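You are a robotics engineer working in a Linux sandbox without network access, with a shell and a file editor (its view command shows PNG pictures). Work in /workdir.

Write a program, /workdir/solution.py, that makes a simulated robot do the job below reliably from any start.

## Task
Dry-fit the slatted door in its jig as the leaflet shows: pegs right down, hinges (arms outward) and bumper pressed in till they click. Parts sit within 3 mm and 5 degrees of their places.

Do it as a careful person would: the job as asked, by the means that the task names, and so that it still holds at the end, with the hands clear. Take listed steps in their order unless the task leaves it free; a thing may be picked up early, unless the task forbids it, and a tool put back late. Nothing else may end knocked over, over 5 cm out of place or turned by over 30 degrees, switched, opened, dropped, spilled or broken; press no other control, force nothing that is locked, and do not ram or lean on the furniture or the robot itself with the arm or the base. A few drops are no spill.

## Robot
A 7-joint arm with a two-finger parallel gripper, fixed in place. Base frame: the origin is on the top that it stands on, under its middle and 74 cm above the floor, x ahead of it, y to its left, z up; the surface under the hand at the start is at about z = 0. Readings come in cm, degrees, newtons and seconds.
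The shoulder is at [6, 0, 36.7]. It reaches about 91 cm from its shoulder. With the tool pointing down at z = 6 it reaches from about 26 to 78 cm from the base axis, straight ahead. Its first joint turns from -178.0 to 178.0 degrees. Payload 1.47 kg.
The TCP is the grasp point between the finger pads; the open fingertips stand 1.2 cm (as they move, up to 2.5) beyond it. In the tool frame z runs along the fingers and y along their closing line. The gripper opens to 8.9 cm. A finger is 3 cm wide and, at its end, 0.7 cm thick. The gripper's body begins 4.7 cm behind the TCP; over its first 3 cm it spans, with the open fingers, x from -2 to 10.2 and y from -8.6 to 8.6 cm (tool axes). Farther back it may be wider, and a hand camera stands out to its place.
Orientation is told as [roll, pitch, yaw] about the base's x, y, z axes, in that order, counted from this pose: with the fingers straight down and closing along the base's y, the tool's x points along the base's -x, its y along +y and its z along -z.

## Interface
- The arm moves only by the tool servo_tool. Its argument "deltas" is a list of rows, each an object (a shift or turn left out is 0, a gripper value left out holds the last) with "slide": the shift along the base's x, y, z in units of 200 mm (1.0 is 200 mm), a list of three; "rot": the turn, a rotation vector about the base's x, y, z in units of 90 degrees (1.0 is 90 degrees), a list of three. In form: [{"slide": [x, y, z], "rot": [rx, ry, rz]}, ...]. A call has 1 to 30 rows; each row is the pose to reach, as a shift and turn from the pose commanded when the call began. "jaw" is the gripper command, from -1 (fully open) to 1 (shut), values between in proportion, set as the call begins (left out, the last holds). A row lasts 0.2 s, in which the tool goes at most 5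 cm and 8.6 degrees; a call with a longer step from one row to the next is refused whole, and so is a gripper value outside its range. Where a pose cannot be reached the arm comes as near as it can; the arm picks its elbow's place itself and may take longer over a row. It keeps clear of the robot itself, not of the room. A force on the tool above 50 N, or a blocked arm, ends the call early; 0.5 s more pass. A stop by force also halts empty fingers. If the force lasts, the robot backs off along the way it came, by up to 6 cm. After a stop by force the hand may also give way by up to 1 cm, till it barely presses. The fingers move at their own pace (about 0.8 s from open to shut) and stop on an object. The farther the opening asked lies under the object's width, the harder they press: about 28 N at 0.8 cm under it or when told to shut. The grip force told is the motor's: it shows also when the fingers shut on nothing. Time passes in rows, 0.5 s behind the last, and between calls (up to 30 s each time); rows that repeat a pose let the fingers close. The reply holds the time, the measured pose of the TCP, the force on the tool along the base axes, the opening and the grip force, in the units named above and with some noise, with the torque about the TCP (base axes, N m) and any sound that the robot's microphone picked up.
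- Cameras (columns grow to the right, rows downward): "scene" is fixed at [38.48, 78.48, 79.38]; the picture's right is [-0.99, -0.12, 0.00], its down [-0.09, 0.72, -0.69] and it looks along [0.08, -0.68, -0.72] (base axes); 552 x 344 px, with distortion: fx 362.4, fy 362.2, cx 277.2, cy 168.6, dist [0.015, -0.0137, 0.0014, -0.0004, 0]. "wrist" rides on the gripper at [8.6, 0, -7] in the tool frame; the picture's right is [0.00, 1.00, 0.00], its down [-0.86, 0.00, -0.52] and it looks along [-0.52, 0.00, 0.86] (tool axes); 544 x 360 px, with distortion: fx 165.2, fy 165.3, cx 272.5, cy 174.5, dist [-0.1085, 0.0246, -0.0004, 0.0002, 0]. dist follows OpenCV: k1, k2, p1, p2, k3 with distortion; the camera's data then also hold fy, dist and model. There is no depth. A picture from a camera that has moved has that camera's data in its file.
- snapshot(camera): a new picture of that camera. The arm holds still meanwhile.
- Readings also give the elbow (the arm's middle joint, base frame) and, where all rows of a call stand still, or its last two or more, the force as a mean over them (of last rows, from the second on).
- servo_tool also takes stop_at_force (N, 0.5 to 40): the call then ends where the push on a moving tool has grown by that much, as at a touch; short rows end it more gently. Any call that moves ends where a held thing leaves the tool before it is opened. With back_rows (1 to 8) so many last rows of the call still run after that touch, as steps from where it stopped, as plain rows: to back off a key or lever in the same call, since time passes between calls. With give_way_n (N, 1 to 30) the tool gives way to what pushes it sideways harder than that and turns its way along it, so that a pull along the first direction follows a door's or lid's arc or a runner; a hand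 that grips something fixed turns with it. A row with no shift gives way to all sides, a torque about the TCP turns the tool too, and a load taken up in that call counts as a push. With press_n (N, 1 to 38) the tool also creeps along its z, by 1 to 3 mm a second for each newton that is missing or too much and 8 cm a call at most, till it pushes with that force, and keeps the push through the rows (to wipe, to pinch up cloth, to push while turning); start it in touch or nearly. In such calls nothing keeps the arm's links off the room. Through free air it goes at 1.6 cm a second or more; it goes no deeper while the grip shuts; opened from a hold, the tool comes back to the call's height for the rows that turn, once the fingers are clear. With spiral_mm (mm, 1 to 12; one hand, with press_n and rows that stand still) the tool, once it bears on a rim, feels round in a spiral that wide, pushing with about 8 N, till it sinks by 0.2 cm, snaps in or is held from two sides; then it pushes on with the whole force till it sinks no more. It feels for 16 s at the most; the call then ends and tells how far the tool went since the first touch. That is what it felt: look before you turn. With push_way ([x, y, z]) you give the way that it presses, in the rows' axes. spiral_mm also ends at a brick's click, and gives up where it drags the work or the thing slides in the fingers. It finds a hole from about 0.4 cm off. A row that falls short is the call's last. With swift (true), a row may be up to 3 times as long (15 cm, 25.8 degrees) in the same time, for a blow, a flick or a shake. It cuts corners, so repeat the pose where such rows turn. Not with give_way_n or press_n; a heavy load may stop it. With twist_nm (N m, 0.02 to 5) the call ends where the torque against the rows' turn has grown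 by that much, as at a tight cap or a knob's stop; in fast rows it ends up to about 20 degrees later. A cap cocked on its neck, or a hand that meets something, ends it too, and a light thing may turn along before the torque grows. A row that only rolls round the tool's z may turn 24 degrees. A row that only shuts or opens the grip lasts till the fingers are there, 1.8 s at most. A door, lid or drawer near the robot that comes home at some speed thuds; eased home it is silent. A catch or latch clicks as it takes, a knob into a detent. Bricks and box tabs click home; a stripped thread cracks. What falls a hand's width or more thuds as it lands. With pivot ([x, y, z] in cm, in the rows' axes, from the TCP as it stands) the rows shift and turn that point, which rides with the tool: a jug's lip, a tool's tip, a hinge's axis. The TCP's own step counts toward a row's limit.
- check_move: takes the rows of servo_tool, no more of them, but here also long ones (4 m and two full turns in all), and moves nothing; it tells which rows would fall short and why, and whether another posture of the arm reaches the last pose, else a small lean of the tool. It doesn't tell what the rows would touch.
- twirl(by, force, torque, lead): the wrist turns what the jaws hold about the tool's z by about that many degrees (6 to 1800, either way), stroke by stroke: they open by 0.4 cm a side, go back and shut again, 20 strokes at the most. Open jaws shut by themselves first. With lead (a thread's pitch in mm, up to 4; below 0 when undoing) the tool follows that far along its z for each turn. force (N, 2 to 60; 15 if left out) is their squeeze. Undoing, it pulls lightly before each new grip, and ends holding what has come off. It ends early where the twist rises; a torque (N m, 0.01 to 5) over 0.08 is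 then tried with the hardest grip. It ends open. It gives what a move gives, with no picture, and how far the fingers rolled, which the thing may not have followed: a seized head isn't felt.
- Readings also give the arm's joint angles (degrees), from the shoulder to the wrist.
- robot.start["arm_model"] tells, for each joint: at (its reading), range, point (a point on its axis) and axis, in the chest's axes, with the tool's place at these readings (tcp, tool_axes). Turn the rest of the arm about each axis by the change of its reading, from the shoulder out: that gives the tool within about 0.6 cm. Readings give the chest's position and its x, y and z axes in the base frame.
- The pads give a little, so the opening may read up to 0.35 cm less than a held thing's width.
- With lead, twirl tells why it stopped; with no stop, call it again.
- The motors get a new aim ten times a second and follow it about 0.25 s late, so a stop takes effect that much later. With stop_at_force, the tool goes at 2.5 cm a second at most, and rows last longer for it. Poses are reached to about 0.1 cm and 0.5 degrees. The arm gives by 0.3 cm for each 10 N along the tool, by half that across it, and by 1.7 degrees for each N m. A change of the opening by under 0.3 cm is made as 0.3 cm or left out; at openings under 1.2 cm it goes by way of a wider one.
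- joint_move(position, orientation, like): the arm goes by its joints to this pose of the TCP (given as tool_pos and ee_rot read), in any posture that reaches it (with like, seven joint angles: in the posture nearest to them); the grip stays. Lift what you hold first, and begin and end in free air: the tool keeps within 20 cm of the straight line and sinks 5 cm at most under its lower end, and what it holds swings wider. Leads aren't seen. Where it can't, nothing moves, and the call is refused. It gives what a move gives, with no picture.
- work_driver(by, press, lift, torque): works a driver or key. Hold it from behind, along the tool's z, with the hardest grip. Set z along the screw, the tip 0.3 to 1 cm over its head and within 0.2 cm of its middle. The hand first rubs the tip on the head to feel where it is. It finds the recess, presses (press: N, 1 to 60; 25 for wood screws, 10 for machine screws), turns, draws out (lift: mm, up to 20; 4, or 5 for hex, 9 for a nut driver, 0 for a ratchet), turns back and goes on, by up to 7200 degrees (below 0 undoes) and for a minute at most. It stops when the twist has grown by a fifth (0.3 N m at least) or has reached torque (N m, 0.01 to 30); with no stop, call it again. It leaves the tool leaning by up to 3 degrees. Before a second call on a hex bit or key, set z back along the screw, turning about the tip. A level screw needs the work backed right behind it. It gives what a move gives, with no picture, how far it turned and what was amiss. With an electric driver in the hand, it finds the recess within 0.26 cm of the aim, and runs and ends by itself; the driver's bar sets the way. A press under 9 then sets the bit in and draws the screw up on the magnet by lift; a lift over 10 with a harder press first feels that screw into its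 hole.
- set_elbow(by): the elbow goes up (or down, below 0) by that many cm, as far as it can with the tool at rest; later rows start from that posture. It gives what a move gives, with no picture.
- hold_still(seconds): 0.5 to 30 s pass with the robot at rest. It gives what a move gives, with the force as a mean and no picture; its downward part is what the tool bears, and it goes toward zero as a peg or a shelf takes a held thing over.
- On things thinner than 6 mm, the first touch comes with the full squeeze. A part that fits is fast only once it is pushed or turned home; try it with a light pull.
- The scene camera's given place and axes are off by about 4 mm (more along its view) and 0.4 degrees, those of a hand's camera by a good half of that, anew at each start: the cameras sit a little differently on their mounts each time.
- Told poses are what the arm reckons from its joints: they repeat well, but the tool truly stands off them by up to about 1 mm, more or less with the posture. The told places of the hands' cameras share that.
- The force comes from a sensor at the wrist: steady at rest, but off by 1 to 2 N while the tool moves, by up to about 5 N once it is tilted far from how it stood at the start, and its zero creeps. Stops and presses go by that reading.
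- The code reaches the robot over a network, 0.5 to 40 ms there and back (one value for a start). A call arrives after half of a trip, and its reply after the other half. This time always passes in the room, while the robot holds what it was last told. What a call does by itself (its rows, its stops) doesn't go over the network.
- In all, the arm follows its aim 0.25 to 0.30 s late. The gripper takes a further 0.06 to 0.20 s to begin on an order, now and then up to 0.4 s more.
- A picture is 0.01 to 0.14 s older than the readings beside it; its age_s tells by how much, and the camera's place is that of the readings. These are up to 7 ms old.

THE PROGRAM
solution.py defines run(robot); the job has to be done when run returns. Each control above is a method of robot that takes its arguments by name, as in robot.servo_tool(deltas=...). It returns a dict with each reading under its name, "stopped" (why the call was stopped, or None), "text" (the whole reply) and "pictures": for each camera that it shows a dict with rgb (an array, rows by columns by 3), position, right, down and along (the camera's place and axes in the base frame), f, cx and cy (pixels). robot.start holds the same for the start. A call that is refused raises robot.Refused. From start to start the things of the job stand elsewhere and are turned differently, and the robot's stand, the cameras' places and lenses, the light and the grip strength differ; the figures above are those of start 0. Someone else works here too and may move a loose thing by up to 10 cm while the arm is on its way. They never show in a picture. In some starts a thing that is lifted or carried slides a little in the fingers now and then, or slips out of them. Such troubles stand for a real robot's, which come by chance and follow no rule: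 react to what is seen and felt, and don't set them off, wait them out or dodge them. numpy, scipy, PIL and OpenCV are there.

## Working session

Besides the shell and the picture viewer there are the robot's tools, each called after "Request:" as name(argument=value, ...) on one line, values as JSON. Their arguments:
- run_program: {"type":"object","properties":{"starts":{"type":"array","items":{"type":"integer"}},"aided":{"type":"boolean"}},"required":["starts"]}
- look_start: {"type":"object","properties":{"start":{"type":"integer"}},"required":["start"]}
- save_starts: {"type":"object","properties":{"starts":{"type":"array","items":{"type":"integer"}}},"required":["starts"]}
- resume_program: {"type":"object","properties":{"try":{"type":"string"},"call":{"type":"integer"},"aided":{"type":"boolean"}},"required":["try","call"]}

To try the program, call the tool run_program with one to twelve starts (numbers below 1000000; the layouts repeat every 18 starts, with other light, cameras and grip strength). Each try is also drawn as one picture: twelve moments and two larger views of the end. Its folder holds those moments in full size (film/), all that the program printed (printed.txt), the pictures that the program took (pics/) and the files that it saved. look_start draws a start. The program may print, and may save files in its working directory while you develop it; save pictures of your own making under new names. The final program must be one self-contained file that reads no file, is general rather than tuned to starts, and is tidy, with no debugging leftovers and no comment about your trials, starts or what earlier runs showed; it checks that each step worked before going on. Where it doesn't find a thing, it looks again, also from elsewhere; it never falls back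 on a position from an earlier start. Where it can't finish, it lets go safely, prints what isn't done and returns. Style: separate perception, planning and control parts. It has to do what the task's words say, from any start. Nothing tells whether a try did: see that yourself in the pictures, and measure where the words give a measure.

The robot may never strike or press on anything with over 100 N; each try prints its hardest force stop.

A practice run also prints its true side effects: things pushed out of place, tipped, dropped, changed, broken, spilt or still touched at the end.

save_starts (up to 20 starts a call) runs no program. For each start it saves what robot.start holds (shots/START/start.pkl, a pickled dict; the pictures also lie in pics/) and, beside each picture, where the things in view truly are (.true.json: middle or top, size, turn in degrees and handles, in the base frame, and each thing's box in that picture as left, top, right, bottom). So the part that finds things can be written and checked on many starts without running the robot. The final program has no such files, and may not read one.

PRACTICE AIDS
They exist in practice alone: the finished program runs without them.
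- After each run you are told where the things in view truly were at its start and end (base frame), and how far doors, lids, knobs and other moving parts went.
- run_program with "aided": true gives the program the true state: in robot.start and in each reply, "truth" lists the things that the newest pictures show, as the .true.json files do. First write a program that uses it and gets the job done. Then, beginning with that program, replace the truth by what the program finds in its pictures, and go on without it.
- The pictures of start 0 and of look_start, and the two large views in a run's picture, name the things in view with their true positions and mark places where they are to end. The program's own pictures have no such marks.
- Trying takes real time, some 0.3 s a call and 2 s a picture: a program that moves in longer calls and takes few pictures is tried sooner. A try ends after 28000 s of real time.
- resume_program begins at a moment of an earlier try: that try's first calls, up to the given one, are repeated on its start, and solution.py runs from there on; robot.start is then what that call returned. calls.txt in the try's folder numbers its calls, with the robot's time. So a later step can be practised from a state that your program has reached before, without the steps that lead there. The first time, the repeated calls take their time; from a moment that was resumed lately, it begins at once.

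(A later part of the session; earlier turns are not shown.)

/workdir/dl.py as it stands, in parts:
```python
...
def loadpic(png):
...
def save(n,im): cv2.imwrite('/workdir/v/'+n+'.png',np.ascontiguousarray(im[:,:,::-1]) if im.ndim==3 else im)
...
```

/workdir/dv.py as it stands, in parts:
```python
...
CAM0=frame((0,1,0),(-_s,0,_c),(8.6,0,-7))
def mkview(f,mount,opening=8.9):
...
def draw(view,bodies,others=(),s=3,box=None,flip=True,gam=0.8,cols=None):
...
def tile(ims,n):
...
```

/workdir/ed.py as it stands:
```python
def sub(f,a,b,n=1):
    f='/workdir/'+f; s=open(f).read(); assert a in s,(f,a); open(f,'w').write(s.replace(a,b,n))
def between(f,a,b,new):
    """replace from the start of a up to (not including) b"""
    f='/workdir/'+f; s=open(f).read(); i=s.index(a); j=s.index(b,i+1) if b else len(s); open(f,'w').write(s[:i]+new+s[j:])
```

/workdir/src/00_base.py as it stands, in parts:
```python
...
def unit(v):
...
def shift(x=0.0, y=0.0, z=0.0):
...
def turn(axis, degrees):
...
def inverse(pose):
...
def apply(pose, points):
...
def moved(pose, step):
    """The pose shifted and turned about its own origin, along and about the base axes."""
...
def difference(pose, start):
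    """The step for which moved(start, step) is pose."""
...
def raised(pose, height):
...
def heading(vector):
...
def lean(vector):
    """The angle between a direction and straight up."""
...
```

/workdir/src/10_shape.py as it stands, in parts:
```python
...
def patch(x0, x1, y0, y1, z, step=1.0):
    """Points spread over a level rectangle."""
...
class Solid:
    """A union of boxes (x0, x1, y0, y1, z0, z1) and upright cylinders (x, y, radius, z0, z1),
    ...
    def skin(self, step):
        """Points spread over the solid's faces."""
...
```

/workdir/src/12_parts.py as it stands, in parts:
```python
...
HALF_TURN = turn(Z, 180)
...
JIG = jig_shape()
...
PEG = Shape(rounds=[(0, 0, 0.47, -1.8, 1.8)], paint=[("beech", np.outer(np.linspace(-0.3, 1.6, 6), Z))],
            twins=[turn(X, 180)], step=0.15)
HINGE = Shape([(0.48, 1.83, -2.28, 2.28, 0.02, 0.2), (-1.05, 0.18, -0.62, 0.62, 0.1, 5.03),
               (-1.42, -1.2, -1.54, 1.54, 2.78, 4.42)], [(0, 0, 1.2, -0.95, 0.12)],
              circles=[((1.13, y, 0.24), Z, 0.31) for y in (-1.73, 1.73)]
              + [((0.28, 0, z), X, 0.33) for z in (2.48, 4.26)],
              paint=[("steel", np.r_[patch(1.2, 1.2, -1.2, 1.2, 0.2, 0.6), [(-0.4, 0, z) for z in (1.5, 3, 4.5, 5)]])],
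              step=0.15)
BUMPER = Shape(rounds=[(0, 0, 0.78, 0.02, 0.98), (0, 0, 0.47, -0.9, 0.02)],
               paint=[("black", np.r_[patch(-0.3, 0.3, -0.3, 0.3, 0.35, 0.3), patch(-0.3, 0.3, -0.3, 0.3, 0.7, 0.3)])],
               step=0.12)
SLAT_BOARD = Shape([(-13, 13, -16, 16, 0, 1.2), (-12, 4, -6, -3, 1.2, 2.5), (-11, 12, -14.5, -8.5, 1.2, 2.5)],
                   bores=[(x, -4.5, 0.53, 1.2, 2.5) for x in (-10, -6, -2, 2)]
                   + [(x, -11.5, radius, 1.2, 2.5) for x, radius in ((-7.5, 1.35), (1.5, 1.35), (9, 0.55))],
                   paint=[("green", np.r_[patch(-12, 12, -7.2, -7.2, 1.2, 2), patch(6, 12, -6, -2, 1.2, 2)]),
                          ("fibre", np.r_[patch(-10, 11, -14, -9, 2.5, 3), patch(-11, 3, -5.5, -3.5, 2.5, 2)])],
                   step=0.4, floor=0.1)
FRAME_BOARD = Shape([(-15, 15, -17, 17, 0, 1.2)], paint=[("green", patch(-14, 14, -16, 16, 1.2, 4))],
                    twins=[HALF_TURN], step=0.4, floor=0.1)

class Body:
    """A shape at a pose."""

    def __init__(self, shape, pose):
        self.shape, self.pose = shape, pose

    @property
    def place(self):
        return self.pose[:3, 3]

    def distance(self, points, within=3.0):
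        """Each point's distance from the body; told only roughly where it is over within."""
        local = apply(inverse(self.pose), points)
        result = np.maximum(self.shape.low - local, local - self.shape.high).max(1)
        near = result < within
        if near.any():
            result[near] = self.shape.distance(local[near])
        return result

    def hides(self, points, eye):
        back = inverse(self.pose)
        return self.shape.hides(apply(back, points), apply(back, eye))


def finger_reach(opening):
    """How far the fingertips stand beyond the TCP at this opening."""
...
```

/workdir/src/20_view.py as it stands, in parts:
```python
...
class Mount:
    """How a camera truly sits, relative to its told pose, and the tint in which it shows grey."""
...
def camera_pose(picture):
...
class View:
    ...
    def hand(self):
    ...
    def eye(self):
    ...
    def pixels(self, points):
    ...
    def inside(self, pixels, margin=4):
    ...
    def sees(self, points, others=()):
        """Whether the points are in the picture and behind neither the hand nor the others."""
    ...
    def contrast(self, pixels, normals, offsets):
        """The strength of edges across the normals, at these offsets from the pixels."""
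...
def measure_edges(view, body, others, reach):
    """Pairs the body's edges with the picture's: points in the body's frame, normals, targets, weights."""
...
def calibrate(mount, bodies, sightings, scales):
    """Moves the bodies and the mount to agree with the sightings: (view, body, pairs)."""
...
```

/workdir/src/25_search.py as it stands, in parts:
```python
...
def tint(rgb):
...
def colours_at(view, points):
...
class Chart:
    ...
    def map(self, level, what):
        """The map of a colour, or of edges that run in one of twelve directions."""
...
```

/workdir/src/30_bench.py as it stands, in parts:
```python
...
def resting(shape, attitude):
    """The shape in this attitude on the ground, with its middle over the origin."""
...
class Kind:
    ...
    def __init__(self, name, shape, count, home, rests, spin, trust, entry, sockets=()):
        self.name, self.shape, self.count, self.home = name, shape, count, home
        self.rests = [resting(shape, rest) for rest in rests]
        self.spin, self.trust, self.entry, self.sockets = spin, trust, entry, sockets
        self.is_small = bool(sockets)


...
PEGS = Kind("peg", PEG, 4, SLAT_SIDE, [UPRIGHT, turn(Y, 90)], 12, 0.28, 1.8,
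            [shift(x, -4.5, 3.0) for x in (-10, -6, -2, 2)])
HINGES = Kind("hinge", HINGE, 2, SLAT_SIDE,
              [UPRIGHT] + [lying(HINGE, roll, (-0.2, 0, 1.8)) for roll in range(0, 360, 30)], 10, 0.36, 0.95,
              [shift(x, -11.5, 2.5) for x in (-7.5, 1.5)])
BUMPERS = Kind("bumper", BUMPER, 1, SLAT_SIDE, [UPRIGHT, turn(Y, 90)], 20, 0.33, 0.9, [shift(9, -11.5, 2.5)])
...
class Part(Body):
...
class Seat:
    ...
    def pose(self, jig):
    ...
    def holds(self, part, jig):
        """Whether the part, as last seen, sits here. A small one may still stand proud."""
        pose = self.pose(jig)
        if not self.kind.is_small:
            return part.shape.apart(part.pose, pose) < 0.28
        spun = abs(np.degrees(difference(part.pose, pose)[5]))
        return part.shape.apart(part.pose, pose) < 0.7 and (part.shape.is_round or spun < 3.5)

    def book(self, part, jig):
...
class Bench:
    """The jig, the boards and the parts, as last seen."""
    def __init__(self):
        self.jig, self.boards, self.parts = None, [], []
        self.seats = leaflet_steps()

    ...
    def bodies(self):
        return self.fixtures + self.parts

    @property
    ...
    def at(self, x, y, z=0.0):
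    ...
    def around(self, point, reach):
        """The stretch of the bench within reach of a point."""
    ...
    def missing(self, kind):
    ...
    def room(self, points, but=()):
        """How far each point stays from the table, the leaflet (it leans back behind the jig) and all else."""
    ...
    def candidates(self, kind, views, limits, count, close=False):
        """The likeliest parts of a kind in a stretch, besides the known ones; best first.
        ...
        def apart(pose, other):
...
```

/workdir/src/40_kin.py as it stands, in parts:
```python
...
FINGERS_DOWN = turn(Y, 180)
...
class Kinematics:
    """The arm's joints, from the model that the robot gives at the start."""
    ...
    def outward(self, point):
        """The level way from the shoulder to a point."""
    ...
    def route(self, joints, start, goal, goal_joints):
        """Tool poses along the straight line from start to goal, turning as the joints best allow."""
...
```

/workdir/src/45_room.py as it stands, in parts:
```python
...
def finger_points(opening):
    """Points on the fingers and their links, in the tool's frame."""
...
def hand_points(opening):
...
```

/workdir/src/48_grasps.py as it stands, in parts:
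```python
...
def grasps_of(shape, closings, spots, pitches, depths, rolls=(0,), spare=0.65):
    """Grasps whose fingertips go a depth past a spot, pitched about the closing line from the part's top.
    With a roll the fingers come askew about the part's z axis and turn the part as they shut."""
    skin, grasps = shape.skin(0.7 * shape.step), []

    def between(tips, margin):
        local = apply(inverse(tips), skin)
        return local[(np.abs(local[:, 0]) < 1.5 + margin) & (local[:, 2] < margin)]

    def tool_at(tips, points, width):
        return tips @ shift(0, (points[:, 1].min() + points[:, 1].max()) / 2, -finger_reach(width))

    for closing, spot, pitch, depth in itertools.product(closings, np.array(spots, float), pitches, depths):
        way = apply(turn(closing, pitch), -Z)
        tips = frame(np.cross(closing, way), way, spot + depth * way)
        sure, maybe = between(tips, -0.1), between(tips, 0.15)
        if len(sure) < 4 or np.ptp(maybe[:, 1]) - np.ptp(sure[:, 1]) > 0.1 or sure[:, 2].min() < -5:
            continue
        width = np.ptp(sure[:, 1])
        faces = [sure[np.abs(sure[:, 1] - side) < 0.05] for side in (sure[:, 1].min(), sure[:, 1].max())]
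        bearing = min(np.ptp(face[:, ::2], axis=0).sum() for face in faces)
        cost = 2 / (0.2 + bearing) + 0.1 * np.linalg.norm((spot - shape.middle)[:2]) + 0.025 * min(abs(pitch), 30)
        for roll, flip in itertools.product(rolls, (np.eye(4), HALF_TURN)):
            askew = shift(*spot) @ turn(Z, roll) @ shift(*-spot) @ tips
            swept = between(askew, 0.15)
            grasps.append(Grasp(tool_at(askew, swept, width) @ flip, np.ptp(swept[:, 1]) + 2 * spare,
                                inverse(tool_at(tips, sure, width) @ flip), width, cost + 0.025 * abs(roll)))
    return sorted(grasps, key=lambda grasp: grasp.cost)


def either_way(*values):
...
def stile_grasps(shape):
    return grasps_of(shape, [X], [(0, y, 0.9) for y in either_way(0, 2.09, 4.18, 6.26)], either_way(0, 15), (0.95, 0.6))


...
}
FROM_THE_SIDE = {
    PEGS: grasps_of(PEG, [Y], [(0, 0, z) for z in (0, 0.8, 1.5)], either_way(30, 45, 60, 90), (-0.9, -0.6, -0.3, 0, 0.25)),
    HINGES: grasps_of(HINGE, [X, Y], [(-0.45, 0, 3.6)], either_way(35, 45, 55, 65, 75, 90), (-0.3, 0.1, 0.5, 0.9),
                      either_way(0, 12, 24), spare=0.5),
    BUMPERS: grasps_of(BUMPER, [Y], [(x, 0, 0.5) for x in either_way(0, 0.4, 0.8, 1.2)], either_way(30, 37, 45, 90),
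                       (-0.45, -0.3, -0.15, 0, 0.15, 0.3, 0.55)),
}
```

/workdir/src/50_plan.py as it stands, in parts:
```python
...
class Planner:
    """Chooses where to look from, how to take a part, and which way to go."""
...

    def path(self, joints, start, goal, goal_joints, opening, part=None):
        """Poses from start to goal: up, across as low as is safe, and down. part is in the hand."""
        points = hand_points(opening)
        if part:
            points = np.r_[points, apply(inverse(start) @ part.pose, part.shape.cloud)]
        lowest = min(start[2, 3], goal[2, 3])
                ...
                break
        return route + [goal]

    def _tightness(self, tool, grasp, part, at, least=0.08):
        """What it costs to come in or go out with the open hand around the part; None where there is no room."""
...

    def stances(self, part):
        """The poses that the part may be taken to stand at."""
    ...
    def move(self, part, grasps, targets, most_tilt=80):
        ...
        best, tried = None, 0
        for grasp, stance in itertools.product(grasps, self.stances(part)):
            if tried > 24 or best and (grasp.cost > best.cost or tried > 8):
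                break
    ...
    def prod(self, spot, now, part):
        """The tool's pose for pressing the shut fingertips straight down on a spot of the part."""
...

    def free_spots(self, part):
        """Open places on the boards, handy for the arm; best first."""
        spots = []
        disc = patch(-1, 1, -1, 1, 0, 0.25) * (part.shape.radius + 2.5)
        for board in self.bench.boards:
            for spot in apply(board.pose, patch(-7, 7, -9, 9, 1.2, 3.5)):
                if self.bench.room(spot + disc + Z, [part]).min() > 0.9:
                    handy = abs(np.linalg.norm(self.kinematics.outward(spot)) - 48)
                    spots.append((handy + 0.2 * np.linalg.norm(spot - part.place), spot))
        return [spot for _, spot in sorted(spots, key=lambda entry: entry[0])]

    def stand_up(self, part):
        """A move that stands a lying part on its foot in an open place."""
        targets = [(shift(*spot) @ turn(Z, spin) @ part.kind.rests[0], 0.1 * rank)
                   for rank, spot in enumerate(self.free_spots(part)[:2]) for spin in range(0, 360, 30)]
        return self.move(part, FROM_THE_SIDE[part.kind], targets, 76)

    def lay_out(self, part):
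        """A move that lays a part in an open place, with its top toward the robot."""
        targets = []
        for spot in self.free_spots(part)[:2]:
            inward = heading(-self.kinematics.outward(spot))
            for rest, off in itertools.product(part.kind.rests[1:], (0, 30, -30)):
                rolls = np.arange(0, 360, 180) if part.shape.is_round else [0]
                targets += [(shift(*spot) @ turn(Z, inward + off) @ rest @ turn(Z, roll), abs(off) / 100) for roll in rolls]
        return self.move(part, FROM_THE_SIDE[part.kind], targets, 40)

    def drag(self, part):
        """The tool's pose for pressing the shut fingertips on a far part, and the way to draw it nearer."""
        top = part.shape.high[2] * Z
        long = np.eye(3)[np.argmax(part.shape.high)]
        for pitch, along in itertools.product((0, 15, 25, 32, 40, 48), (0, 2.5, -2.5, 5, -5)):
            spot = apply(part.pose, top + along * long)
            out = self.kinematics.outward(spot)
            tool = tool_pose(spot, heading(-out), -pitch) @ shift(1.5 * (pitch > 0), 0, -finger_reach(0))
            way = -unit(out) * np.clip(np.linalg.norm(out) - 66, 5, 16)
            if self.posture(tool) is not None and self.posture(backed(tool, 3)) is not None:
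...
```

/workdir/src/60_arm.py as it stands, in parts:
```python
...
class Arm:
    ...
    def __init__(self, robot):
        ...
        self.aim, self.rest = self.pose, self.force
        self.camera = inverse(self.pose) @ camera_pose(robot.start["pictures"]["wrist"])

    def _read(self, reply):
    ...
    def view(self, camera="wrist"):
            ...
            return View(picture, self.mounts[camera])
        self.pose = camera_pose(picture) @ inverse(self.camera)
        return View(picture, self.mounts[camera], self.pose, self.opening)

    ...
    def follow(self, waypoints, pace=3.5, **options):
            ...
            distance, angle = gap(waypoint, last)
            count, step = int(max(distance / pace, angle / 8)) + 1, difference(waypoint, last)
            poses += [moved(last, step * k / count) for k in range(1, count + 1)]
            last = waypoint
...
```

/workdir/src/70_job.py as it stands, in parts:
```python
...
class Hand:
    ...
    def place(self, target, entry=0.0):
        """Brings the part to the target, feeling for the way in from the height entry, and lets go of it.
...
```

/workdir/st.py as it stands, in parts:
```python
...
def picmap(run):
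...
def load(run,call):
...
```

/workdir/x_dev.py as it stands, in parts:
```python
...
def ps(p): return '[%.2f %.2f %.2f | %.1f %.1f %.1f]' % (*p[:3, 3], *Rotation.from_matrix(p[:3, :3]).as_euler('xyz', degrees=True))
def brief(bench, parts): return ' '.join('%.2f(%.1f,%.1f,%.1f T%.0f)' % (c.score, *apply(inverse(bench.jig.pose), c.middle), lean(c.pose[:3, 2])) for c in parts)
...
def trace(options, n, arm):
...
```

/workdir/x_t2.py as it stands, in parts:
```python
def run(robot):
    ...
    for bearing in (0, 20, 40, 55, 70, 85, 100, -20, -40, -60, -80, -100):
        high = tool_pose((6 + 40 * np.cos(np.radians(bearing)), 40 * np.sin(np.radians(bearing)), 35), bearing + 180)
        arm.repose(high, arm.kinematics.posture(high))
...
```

View /workdir/v/riser.png

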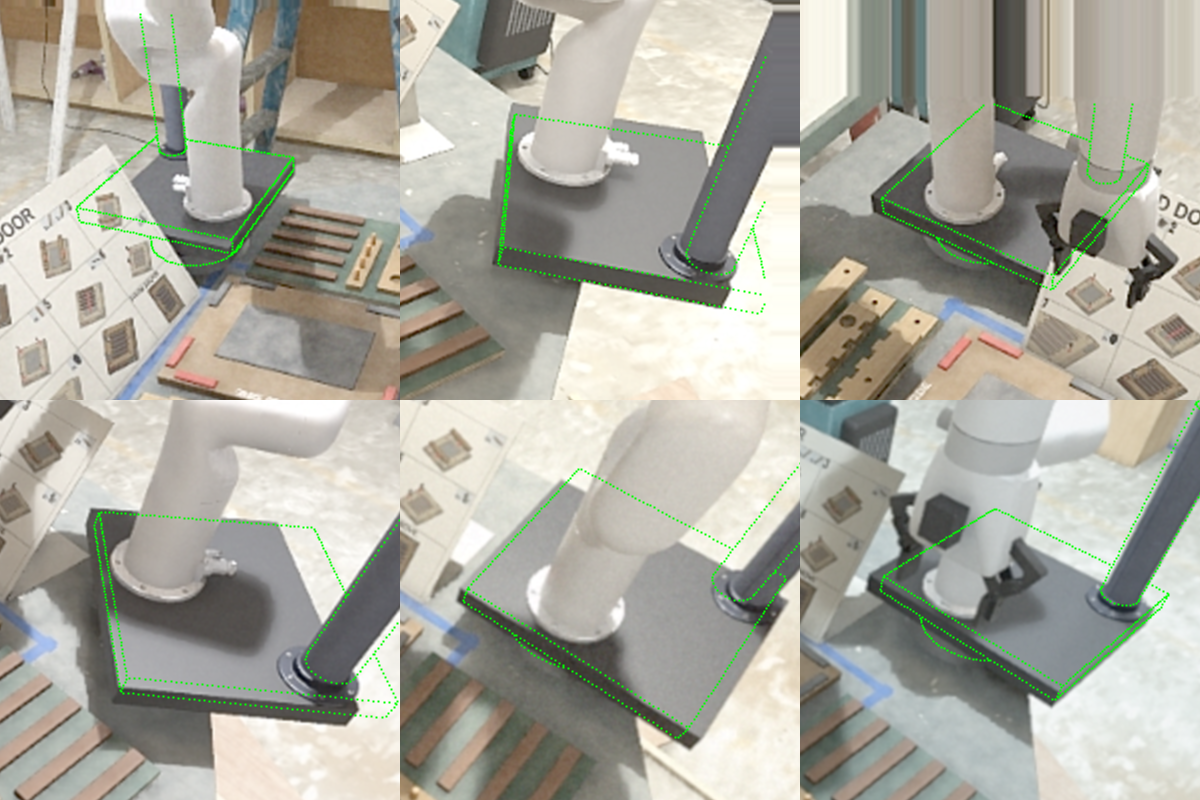

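```bash
cd /workdir && cat > t33.py <<'E'
from st import *
V=[mkview(f,Mount()) for f in sorted(glob.glob('shots/*/pics/000_scene.png'))]
def score(p0,p1,k):
    pts=np.linspace(p0,p1,30); tot=[]
    for v in V:
        px=v.pixels(pts); ok=v.inside(px); 
        d=unit(v.pixels(pts+0.01*(np.array(p1)-p0))-px)[:,::-1]*(1,-1)
        tot.append(np.minimum(v.contrast(px[ok],d[ok],np.zeros(1)),0.1).mean() if ok.any() else 0)
    return np.mean(tot)
for z in (10,):
    print('front',[(x,round(100*score((x,-10,z),(x,19,z),0),1)) for x in np.arange(12,16.1,.5).tolist()])
    print('right',[(y,round(100*score((-10,y,z),(12,y,z),0),1)) for y in np.arange(-15,-9.9,.5).tolist()])
    print('left',[(y,round(100*score((-10,y,z),(12,y,z),0),1)) for y in np.arange(18,24.1,.5).tolist()])
print('left z',[(z,round(100*score((-10,21,z),(12,21,z),0),1)) for z in np.arange(4,12.1,.5).tolist()])
print('front z',[(z,round(100*score((14,-10,z),(14,19,z),0),1)) for z in np.arange(4,12.1,.5).tolist()])
E
python3 t33.py | sed 's/np.float[0-9]*//g'
```

```text
front [(12.0, (2.5)), (12.5, (2.5)), (13.0, (2.9)), (13.5, (4.1)), (14.0, (4.6)), (14.5, (4.1)), (15.0, (2.9)), (15.5, (2.8)), (16.0, (2.8))]
right [(-15.0, (1.3)), (-14.5, (1.8)), (-14.0, (2.6)), (-13.5, (2.9)), (-13.0, (3.1)), (-12.5, (2.9)), (-12.0, (2.1)), (-11.5, (1.3)), (-11.0, (1.0)), (-10.5, (1.1)), (-10.0, (1.3))]
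left [(18.0, (1.1)), (18.5, (1.0)), (19.0, (1.0)), (19.5, (1.5)), (20.0, (2.3)), (20.5, (3.4)), (21.0, (4.2)), (21.5, (4.5)), (22.0, (4.5)), (22.5, (2.9)), (23.0, (1.8)), (23.5, (2.5)), (24.0, (3.2))]
left z [(4.0, (1.2)), (4.5, (1.8)), (5.0, (2.7)), (5.5, (3.6)), (6.0, (4.6)), (6.5, (4.6)), (7.0, (3.7)), (7.5, (3.0)), (8.0, (3.2)), (8.5, (3.5)), (9.0, (3.8)), (9.5, (4.0)), (10.0, (4.2)), (10.5, (3.5)), (11.0, (2.9)), (11.5, (2.6)), (12.0, (2.3))]
front z [(4.0, (1.9)), (4.5, (2.0)), (5.0, (2.0)), (5.5, (2.2)), (6.0, (3.3)), (6.5, (4.5)), (7.0, (4.9)), (7.5, (3.9)), (8.0, (2.8)), (8.5, (2.6)), (9.0, (3.2)), (9.5, (3.6)), (10.0, (4.6)), (10.5, (4.0)), (11.0, (2.8)), (11.5, (2.3)), (12.0, (2.5))]
```

```bash
cd /workdir && cp -r src src_018 && python3 - <<'E'
from ed import *
sub('src/12_parts.py','''

class Body:''','''ROBOT_STAND = Solid([(-16, 14, -13, 21.5, 6.5, 10)], [(6, 0, 6.5, 10, 44), (0, 0, 10, 0, 7), (-12, 16, 4, 10, 100)])


class Body:''')
sub('src/30_bench.py','''        self.jig, self.boards, self.parts = None, [], []
''','''        self.stand, self.jig, self.boards, self.parts = Body(ROBOT_STAND, np.eye(4)), None, [], []
''')
sub('src/30_bench.py','return self.fixtures + self.parts\n','return [self.stand, *self.fixtures, *self.parts]\n')
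between('src/50_plan.py','    def path(','    def _tightness','''    def _ascent(self, end, height):
        """Poses from an end of a path up to a height. Near the robot they first lead away from its stand."""
        rise, out = max(0, height - end[2, 3]), self.kinematics.outward(end[:3, 3])
        aside = min(rise, 3) * (np.linalg.norm(out) < 30)
        clear = shift(*(aside * (unit(out) + Z))) @ end
        return [clear, raised(clear, rise - aside)]

    def path(self, joints, start, goal, goal_joints, opening, part=None):
        """Poses from start to goal: up, across as low as is safe, and down. part is in the hand."""
        points = hand_points(opening)
        if part:
            points = np.r_[points, apply(inverse(start) @ part.pose, part.shape.cloud)]
        lowest = min(start[2, 3], goal[2, 3])
        margin, floor = (1.0, 6.2 if self.bench.missing(HINGES) else 4.5) if part else (1.5, 9.5)
        for height in lowest + np.array([0, 1, 2, 3, 4.5, 6, 8, 11, 15, 20]):
            up, down = self._ascent(start, height), self._ascent(goal, height)[::-1]
            across = self.kinematics.route(joints, up[-1], down[0], goal_joints)
            swept = np.concatenate([apply(pose, points) for pose in [up[-1], *across]])
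            if swept[:, 2].min() > floor and self.bench.room(swept, [part]).min() > margin:
                break
        return [*up, *across, down[1], goal]

''')
sub('src/60_arm.py','''            count, step = int(max(distance / pace, angle / 8)) + 1, difference(waypoint, last)
''','''            count, step = int(np.ceil(max(distance / pace, angle / 8) - 1e-6)), difference(waypoint, last)
''')
sub('src/48_grasps.py','''either_way(35, 45, 55, 65, 75, 90), (-0.3, 0.1, 0.5, 0.9),
                      either_way(0, 12, 24), spare=0.5),''','''either_way(35, 45, 55, 65, 75, 90),
                      (-0.75, -0.5, -0.25, 0.1, 0.5, 0.9), either_way(0, 12, 24), spare=0.5),''')
E
cat > t34.py <<'E'
from st import *
from scipy.spatial import ConvexHull
P=HINGE.skin(0.1); H=ConvexHull(P)
vols=[np.prod(np.diff(b)) for b in HINGE.boxes]+[np.pi*1.2**2*1.07]; cs=[b.mean(1) for b in HINGE.boxes]+[np.array([0,0,-.41])]
com=np.average(cs,0,vols); print('com',com)
F={}
for s,e in zip(H.simplices,H.equations):
    a,b,c=P[s]; q=com-(e[:3]@com+e[3])*e[:3]
    w=np.linalg.lstsq(np.c_[b-a,c-a],q-a,rcond=None)[0]
    if w.min()>-0.02 and w.sum()<1.02: print('tilt %.0f roll %.0f h %.2f'%(np.degrees(np.arccos(-e[2])),heading(e),-(e[:3]@com+e[3])),w.round(2))
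E
python3 t34.py
```

```text
com [-0.23641927  0.          1.46954064]
tilt 114 roll -66 h 2.14 [0.51 0.34]
tilt 35 roll -23 h 2.79 [0.06 0.15]
tilt 114 roll 66 h 2.14 [0.51 0.15]
tilt 35 roll 22 h 2.79 [0.15 0.79]
tilt 30 roll 38 h 2.78 [0.9  0.02]
tilt 30 roll -38 h 2.78 [0.08 0.02]
tilt 100 roll -90 h 2.03 [0.33 0.06]
tilt 180 roll 180 h 3.56 [0.34 0.16]
tilt 109 roll -0 h 1.55 [0.27 0.37]
tilt 100 roll 90 h 2.03 [0.33 0.62]
tilt 87 roll 180 h 1.10 [0.37 0.32]
tilt 0 roll -180 h 2.42 [0.21 0.2 ]
```

View /workdir/runs/018_start20/s0364_hinge.jpg

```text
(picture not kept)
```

```bash
cd /workdir && python3 - <<'E'
from ed import *
between('src/50_plan.py','    def free_spots(','    def drag(','''    def free_spots(self, part):
        """A few open places on the boards, well apart; those handiest for the arm come first."""
        spots, chosen = [], []
        disc = patch(-1, 1, -1, 1, 0, 0.25) * (part.shape.radius + 2.5)
        for board in self.bench.boards:
            for spot in apply(board.pose, patch(-7, 7, -9, 9, 1.2, 3.5)):
                if self.bench.room(spot + disc + Z, [part]).min() > 0.9:
                    handy = abs(np.linalg.norm(self.kinematics.outward(spot)) - 48)
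                    spots.append((handy + 0.2 * np.linalg.norm(spot - part.place), spot))
        for _, spot in sorted(spots, key=lambda entry: entry[0]):
            if all(np.linalg.norm(spot - other) > 10 for other in chosen):
                chosen.append(spot)
        return chosen[:3]

    def stand_up(self, part):
        """A move that stands a lying part on its foot in an open place."""
        targets = [(shift(*spot) @ turn(Z, spin) @ part.kind.rests[0], 0.1 * rank)
                   for rank, spot in enumerate(self.free_spots(part)) for spin in range(0, 360, 30)]
        return self.move(part, FROM_THE_SIDE[part.kind], targets, 66)

    def lay_out(self, part):
        """A move that lays a part in an open place, turned so that it can be stood up from there."""
        lies, best = part.pose, None
        for spot, off in itertools.product(self.free_spots(part), (0, 180, 60, -60, 120, -120)):
            spun = shift(*spot) @ turn(Z, heading(self.kinematics.outward(spot)) + off)
            for rest in part.kind.beds:
                rolls = (np.eye(4), HALF_TURN) if part.shape.is_round else (np.eye(4),)
                move = self.move(part, FROM_THE_SIDE[part.kind], [(spun @ rest @ roll, 0) for roll in rolls], 40)
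                if move:
                    part.pose = move.target
                    sequel, part.pose = self.stand_up(part), lies
                    if sequel:
                        return move
        return None

''')
sub('src/50_plan.py','lies, best = part.pose, None','lies = part.pose')
sub('src/30_bench.py','''        self.rests = [resting(shape, rest) for rest in rests]
''','''        self.rests = [resting(shape, rest) for rest in rests]
        self.beds = self.rests[1:]
''')
E
cat > t35.py <<'E'
from st import *
import collections
def bench_for(S):
    T=json.load(open('shots/%d/pics/000_scene.true.json'%S))['things']
    j=[t for t in T if t['name']=='door jig'][0]; J=shift(j['centre'][0],j['centre'][1],0)@turn(Z,j['yaw'])
    b=Bench(); b.jig=Body(JIG,J); b.boards=[Body(SLAT_BOARD,J@shift(30,0)),Body(FRAME_BOARD,J@shift(-37,0))]
    return b,Planner(Kinematics(pickle.load(open('shots/%d/start.pkl'%S,'rb'))),b)
def fill(b,n):
    for s in b.seats[:n]:
        p=Part(s.kind,s.pose(b.jig)); b.parts.append(p); s.book(p,b.jig)
def desc(m): 
    if not m: return '-'
    return 'c%.1f t%.0f/%.0f w%.1f'%(m.cost,lean(-(m.stance@m.grasp.entry)[:3,2]),lean(-(m.target@inverse(m.grasp.held))[:3,2]),m.grasp.width)
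if __name__=='__main__':
  b,P=bench_for(2); fill(b,13)
  for k,rest in enumerate(HINGES.rests[1:8]):
    out=[]
    for off in (0,180,90):
      part=Part(HINGES,np.eye(4)); b.parts.append(part); spot=b.at(37,5.5,1.2)
      part.pose=shift(*spot)@turn(Z,heading(P.kinematics.outward(spot))+off)@rest
      t=time.time(); m=P.stand_up(part); out.append(desc(m)+' %.1fs'%(time.time()-t)); b.parts.remove(part)
    print(k*30,round(lean(rest[:3,2])),out)
  for off in (0,180,90,-90,45,135):
      part=Part(BUMPERS,np.eye(4)); b.parts.append(part); spot=b.at(37,5.5,1.2)
      part.pose=shift(*spot)@turn(Z,heading(P.kinematics.outward(spot))+off)@BUMPERS.rests[1]
      t=time.time(); m=P.stand_up(part); print('bumper',off,desc(m)+' %.1fs'%(time.time()-t), m and ps(inverse(m.grasp.held))); b.parts.remove(part)
E
python3 t35.py
```

```text
0 108 ['- 3.9s', '- 3.9s', '- 4.5s']
30 108 ['c3.7 t63/55 w1.6 3.9s', 'c4.1 t63/55 w1.6 4.0s', 'c2.8 t56/55 w3.1 4.5s']
60 108 ['c2.6 t60/55 w1.6 4.1s', '- 4.4s', '- 5.0s']
90 99 ['c3.1 t50/55 w1.6 5.5s', '- 5.0s', 'c2.1 t54/45 w1.6 3.3s']
120 84 ['c1.8 t47/45 w1.6 2.4s', 'c2.1 t40/55 w1.6 4.1s', 'c1.8 t47/45 w1.6 2.0s']
150 78 ['c1.7 t49/35 w1.2 2.1s', 'c2.0 t42/45 w1.2 3.6s', 'c1.6 t42/45 w1.2 1.7s']
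180 87 ['- 5.8s', '- 6.0s', 'c1.8 t42/45 w1.2 1.9s']
bumper 0 - 2.7s None
bumper 180 - 2.7s None
bumper 90 c6.4 t45/45 w1.5 2.5s [-2.36 0.00 2.06 | 180.00 -45.00 0.00]
bumper -90 c8.6 t45/45 w1.5 2.7s [-2.17 0.00 2.27 | 180.00 45.00 180.00]
bumper 45 c6.4 t45/45 w1.5 2.7s [-2.36 0.00 2.06 | 180.00 -45.00 0.00]
bumper 135 - 2.7s None
```

```bash
cd /workdir && cat > t36.py <<'E'
from t35 import *
for pitch in (22,26,30,37,45,60,66):
  best=[]
  for x in np.arange(-1.5,1.51,.1):
    for g in grasps_of(BUMPER,[Y],[(x,0,.5)],[pitch],np.arange(-.7,.7,.05))[::2]:
        T=inverse(g.held); pts=apply(T,finger_points(g.width)); pts2=apply(g.entry,finger_points(g.opening))
        down=-np.sign(T[0,2])   # direction in x of 'up' when lying
        cl1=min((pts[:,0]*down).min(),(pts2[:,0]*down).min())+0.78; cl2=pts[:,2].min()+0.9
        line=apply(g.held,np.outer(np.linspace(.02,.98,49),Z)); ins=np.minimum(finger_reach(g.width)-line[:,2],1.5-abs(line[:,0]))
        if cl1>.1 and cl2>.1: best.append((round(ins.max(),2),round(ins.mean(),2),round((ins>0).mean(),2),round(x,1),round(g.cost,1),round(cl1,2),round(cl2,2),round(float((apply(T,(0,0,finger_reach(g.width)))-(x,0,.5))@T[:3,2]),2)))
  print(pitch,[tuple(map(float,b)) for b in sorted(best,key=lambda b:-b[1])[:2]])
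E
python3 t36.py; ls runs/*/ -d | head -30; ls v | head -80 | tr '\n' ' '
```

```text
22 [(0.48, 0.23, 0.8, 1.0, 2.0, 0.15, 0.24, 0.65), (0.47, 0.19, 0.76, 1.0, 2.1, 0.16, 0.28, 0.6)]
26 [(0.47, 0.18, 0.73, 1.0, 2.1, 0.15, 0.16, 0.65), (0.45, 0.14, 0.67, 1.0, 2.2, 0.17, 0.2, 0.6)]
30 [(0.49, 0.1, 0.61, 0.9, 2.3, 0.11, 0.17, 0.55), (0.43, 0.09, 0.61, 1.0, 2.3, 0.18, 0.13, 0.6)]
37 [(0.35, -0.03, 0.47, 0.8, 2.6, 0.11, 0.14, 0.45), (0.3, -0.08, 0.39, 0.8, 2.7, 0.14, 0.18, 0.4)]
45 [(0.22, -0.12, 0.33, 0.6, 3.2, 0.11, 0.13, 0.3), (0.17, -0.17, 0.24, 0.6, 3.6, 0.14, 0.16, 0.25)]
60 [(0.15, -0.09, 0.33, 0.1, 3.1, 0.13, 0.1, 0.0), (0.14, -0.1, 0.29, 0.0, 3.1, 0.12, 0.15, -0.1)]
66 [(0.18, -0.02, 0.45, -0.2, 2.5, 0.15, 0.11, -0.2), (0.16, -0.03, 0.41, -0.4, 2.7, 0.14, 0.19, -0.4)]
runs/002_start0/
runs/003_start0/
runs/005_start1/
runs/005_start15/
runs/006_start1/
runs/007_start5/
runs/008_start13/
runs/008_start16/
runs/008_start2/
runs/008_start5/
runs/009_start0/
runs/010_start0/
runs/011_start0/
runs/012_start0/
runs/013_start0/
runs/014_start0/
runs/015_start0/
runs/016_start0/
runs/017_start19/
runs/017_start20/
runs/018_start19/
runs/018_start20/
runs/020_start5/
runs/021_start5/
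a.png b.png c.png cal1.pkl riser.png 
```

```bash
cd /workdir && cat > t37.py <<'E'
from st import *
import re
for run,S in (('018_start19',19),('018_start20',20),('016_start0',0)):
    run='runs/'+run; pm=picmap(run); D=[]
    tr={int(l.split()[0]):l for l in open(run+'/trace.txt')}
    for c,f in pm.items():
        if 'wrist' in f and c-1 in tr:
            g=re.findall(r'\[([^\[\]]*)\]',tr[c-1].split('}',1)[1]); a=[float(x) for x in g[0].replace('|','').split()]; pos=[float(x) for x in g[1].split(',')]
            p=shift(*pos); p[:3,:3]=Rotation.from_euler('xyz',a[3:],degrees=True).as_matrix()
            t=camera_pose(loadpic(f))@inverse(CAM0); d=inverse(p)@t
            D.append(np.r_[d[:3,3],np.degrees(Rotation.from_matrix(d[:3,:3]).as_rotvec())])
    s=pickle.load(open('shots/%d/start.pkl'%S,'rb'))
    p=shift(*s['tool_pos']); p[:3,:3]=Rotation.from_euler('xyz',s['ee_rot'],degrees=True).as_matrix(); p=p@FINGERS_DOWN
    print(len(D),np.median(D,0).round(3),np.std(D,0).round(3),'start',ps(inverse(p)@camera_pose(s['pictures']['wrist'])@inverse(CAM0)))
E
python3 t37.py
```

```text
75 [-0.034 -0.006 -0.004 -0.031 -0.016  0.016] [0.023 0.018 0.015 0.134 0.125 0.124] start [-0.06 -0.00 0.01 | -0.00 0.04 0.07]
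120 [-0.033  0.011  0.003  0.001 -0.049 -0.064] [0.021 0.024 0.017 0.124 0.107 0.117] start [-0.05 -0.00 0.03 | -0.01 -0.04 -0.07]
2 [-0.004  0.023  0.01  -0.161  0.065  0.213] [0.006 0.006 0.017 0.065 0.151 0.137] start [-0.04 0.00 -0.02 | -0.04 -0.13 0.06]
```

```bash
cd /workdir && python3 - <<'E'
from ed import *
# --- arm
sub('src/60_arm.py','''        self.camera = inverse(self.pose) @ camera_pose(robot.start["pictures"]["wrist"])
''','''        self.camera, self.pictures = np.eye(4), 0
''')
sub('src/60_arm.py','''        self.pose = camera_pose(picture) @ inverse(self.camera)
''','''        self.pictures += 1
        self.camera = moved(self.camera, difference(inverse(self.pose) @ camera_pose(picture), self.camera) / self.pictures)
        self.pose = camera_pose(picture) @ inverse(self.camera)
''')
# --- grasps
sub('src/48_grasps.py','''    """Grasps whose fingertips go a depth past a spot, pitched about the closing line from the part's top.
''','''    """Grasps whose fingertips go a depth past a spot, pitched about the closing line from the part's top
    (from its -x side, if they close on its ends).
''')
sub('src/48_grasps.py','way = apply(turn(closing, pitch), -Z)','way = apply(turn(closing, pitch), X if closing[2] else -Z)')
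between('src/48_grasps.py','FROM_THE_SIDE = {',None,'''FROM_THE_SIDE = {
    PEGS: (grasps_of(PEG, [Y], [(0, 0, z) for z in (0, 0.8, 1.5)], either_way(30, 45, 60, 90), (-0.9, -0.6, -0.3, 0, 0.25))
           + grasps_of(PEG, [Z], [(0, y, 0) for y in either_way(0, 1.1)], [0], (0.25, 0))),
    HINGES: grasps_of(HINGE, [X, Y], [(-0.45, 0, 3.6)], either_way(35, 45, 55, 65, 75, 90),
                      (-0.75, -0.5, -0.25, 0.1, 0.5, 0.9), either_way(0, 12, 24), spare=0.5),
    BUMPERS: (grasps_of(BUMPER, [Y], [(x, 0, 0.5) for x in either_way(0.9, 1)], either_way(26, 30), (0.6, 0.55, 0.45))
              + grasps_of(BUMPER, [Y], [(0, 0, z) for z in (0.5, -0.6, 1.6)], either_way(90), (0.55, 0.3))
              + grasps_of(BUMPER, [Z], [(0, y, 0) for y in either_way(0, 0.6, 1.1)], [0], (0.55, 0.3))),
}


''')
sub('src/48_grasps.py','    return sorted(grasps, key=lambda grasp: grasp.cost)\n','    return grasps\n')
sub('src/50_plan.py','''        for grasp, stance in itertools.product(grasps, self.stances(part)):
''','''        for grasp, stance in itertools.product(sorted(grasps, key=lambda grasp: grasp.cost), self.stances(part)):
''')
sub('src/50_plan.py','(0, 180, 60, -60, 120, -120)','(90, -90, 45, -45, 135, -135, 180, 0)')
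sub('src/50_plan.py','''            for rest in part.kind.beds:
''','''            for rest in part.kind.beds:
''')
sub('src/30_bench.py','''        self.beds = self.rests[1:]
''','''        self.beds = [rest for rest in self.rests[1:] if lean(rest[:3, 2]) < 92]
''')
sub('src/30_bench.py','return part.shape.apart(part.pose, pose) < 0.28','return part.shape.apart(part.pose, pose) < 0.4')
E
cat > t38.py <<'E'
from t35 import *
import random
random.seed(1)
def chain(b,P,part):
    t=time.time(); m=P.stand_up(part)
    if m: return 'up '+desc(m)+' %.0fs'%(time.time()-t)
    m=P.lay_out(part)
    if not m: return 'NONE %.0fs'%(time.time()-t)
    p=part.pose; part.pose=m.target; m2=P.stand_up(part); part.pose=p
    return 'lay '+desc(m)+' @%s '%apply(inverse(b.jig.pose),m.target[:3,3])[:2].round()+desc(m2)+' %.0fs'%(time.time()-t)
if __name__=='__main__':
  for S,x,y,z in ((2,39.4,-20.8,0),(5,39.8,-15.9,1.2),(13,37.4,-15.6,1.2),(16,36.7,-19.9,0),(7,38,-19,0)):
    b,P=bench_for(S); fill(b,15)
    for yaw in ((6,186) if z else (0,70,130,250)):
        part=Part(BUMPERS,b.jig.pose@shift(x,y,z)@turn(Z,yaw)@BUMPERS.rests[1]); b.parts.append(part)
        print(S,yaw,chain(b,P,part),flush=True); b.parts.remove(part)
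E
python3 t38.py
```

```text
2 0 lay c1.2 t0/0 w1.9 @[37.  2.] c3.5 t60/30 w1.6 2s
2 70 lay c1.2 t0/0 w1.9 @[37.  2.] c3.5 t60/30 w1.6 2s
2 130 lay c1.3 t0/0 w1.9 @[37.  2.] c3.5 t60/30 w1.6 2s
2 250 lay c1.4 t0/0 w1.9 @[37.  2.] c3.5 t60/30 w1.6 2s
5 6 lay c1.4 t0/0 w1.9 @[-30.   9.] c3.0 t64/26 w1.6 2s
5 186 lay c1.5 t0/0 w1.9 @[-30.   9.] c3.1 t64/26 w1.6 5s
13 6 NONE 4s
13 186 NONE 4s
16 0 lay c1.3 t0/0 w1.9 @[-30.   9.] c3.0 t64/26 w1.6 15s
16 70 lay c1.4 t0/0 w1.9 @[-30.   9.] c3.0 t64/26 w1.6 14s
16 130 lay c1.4 t0/0 w1.9 @[-30.   9.] c3.0 t64/26 w1.6 14s
16 250 lay c1.2 t0/0 w1.9 @[-30.   9.] c3.0 t64/26 w1.6 14s
7 0 up c3.4 t60/30 w1.6 1s
7 70 lay c1.4 t0/0 w1.9 @[-30.   9.] c3.0 t64/26 w1.6 14s
7 130 lay c1.5 t0/0 w1.9 @[-30.   9.] c3.0 t64/26 w1.6 14s
7 250 lay c1.2 t0/0 w1.9 @[-30.   9.] c3.0 t64/26 w1.6 15s
```

```bash
cd /workdir && ls runs/008_start13 runs/008_start13/pics | tr '\n' ' ' | cut -c1-900; cat > t39.py <<'E'
from t35 import *
for S in (13,16,5):
    b,P=bench_for(S); m=Mount()
    V=[mkview(f,m) for f in sorted(glob.glob('runs/008_start%d/pics/*wrist.png'%S))]
    for v in V:
        for r in range(2):
            s=[(v,x,measure_edges(v,x,b.bodies,6)) for x in b.landmarks]
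    for reach in (8,5,3,2):
        calibrate(m,b.landmarks,[(v,x,measure_edges(v,x,b.bodies,reach)) for v in V for x in b.landmarks],(reach/2,reach/3))
    pad=apply(b.jig.pose,patch(-6,6,-10,10,2.6)); m.grey=np.median(np.concatenate([tint(colours_at(v,pad[v.sees(pad)])) for v in V if v.sees(pad).sum()>50]),axis=0)
    ims=[]
    for kind,pt in {13:[(BUMPERS,(37.4,-15.6,2))],16:[(HINGES,(15.9,-10,2)),(BUMPERS,(36.7,-19.9,1))],5:[(BUMPERS,(39.8,-16,2))]}[S]:
        p=b.at(*pt); W=sorted([v for v in V if v.sees(p[None])[0]],key=lambda v:np.linalg.norm(v.eye-p))[:3]
        c=b.candidates(kind,W,b.around(p,3),12,close=True)
        print(S,kind.name,brief(b,c[:3]),rel(b,c[0]),'axis',(inverse(b.jig.pose)@c[0].pose)[:3,2].round(2))
        pickle.dump(inverse(b.jig.pose)@c[0].pose,open('v/pose_%d_%s.pkl'%(S,kind.name),'wb'))
        ims+=[draw(v,c[:1],b.bodies,s=4,box=(p,40)) for v in W]
    save('l%d'%S,tile(ims,3))
save('a',np.vstack([cv2.imread('v/l%d.png'%S)[:,:,::-1] for S in (13,16,5)]))
E
python3 t39.py
```

```text
runs/008_start13: calls.txt film film.png pics printed.txt solution.py  runs/008_start13/pics: 000_scene.json 000_scene.png 000_wrist.json 000_wrist.png 005_wrist.json 005_wrist.png 008_wrist.json 008_wrist.png 010_wrist.json 010_wrist.png 015_wrist.json 015_wrist.png 019_wrist.json 019_wrist.png 022_wrist.json 022_wrist.png 027_wrist.json 027_wrist.png 030_wrist.json 030_wrist.png 032_wrist.json 032_wrist.png 037_wrist.json 037_wrist.png 040_wrist.json 040_wrist.png 042_wrist.json 042_wrist.png 043_scene.json 043_scene.png 
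13 bumper 0.46(37.7,-16.0,1.8 T86) 0.46(36.9,-15.5,1.8 T93) 0.37(37.1,-15.7,2.0 T7) [37.69 -16.03 1.76 | -2.87 85.84 145.07] axis [-0.85  0.53  0.07]
16 hinge 0.38(15.8,-9.9,2.2 T92) 0.31(15.9,-10.1,2.9 T86) 0.31(15.5,-9.7,1.9 T99) [16.67 -8.06 2.08 | -108.71 -82.57 174.63] axis [-0.41 -0.91 -0.04]
16 bumper 0.63(37.1,-20.0,0.8 T86) 0.39(36.6,-19.5,0.8 T91) 0.38(36.6,-20.0,1.0 T92) [37.17 -20.04 0.78 | 51.75 83.34 -162.10] axis [-0.83  0.56  0.07]
5 bumper 0.54(39.9,-16.0,1.9 T87) 0.49(39.9,-16.0,1.9 T90) 0.41(40.0,-16.3,0.9 T3) [39.90 -16.04 1.93 | 7.77 87.16 108.39] axis [-0.18  0.98  0.05]
```

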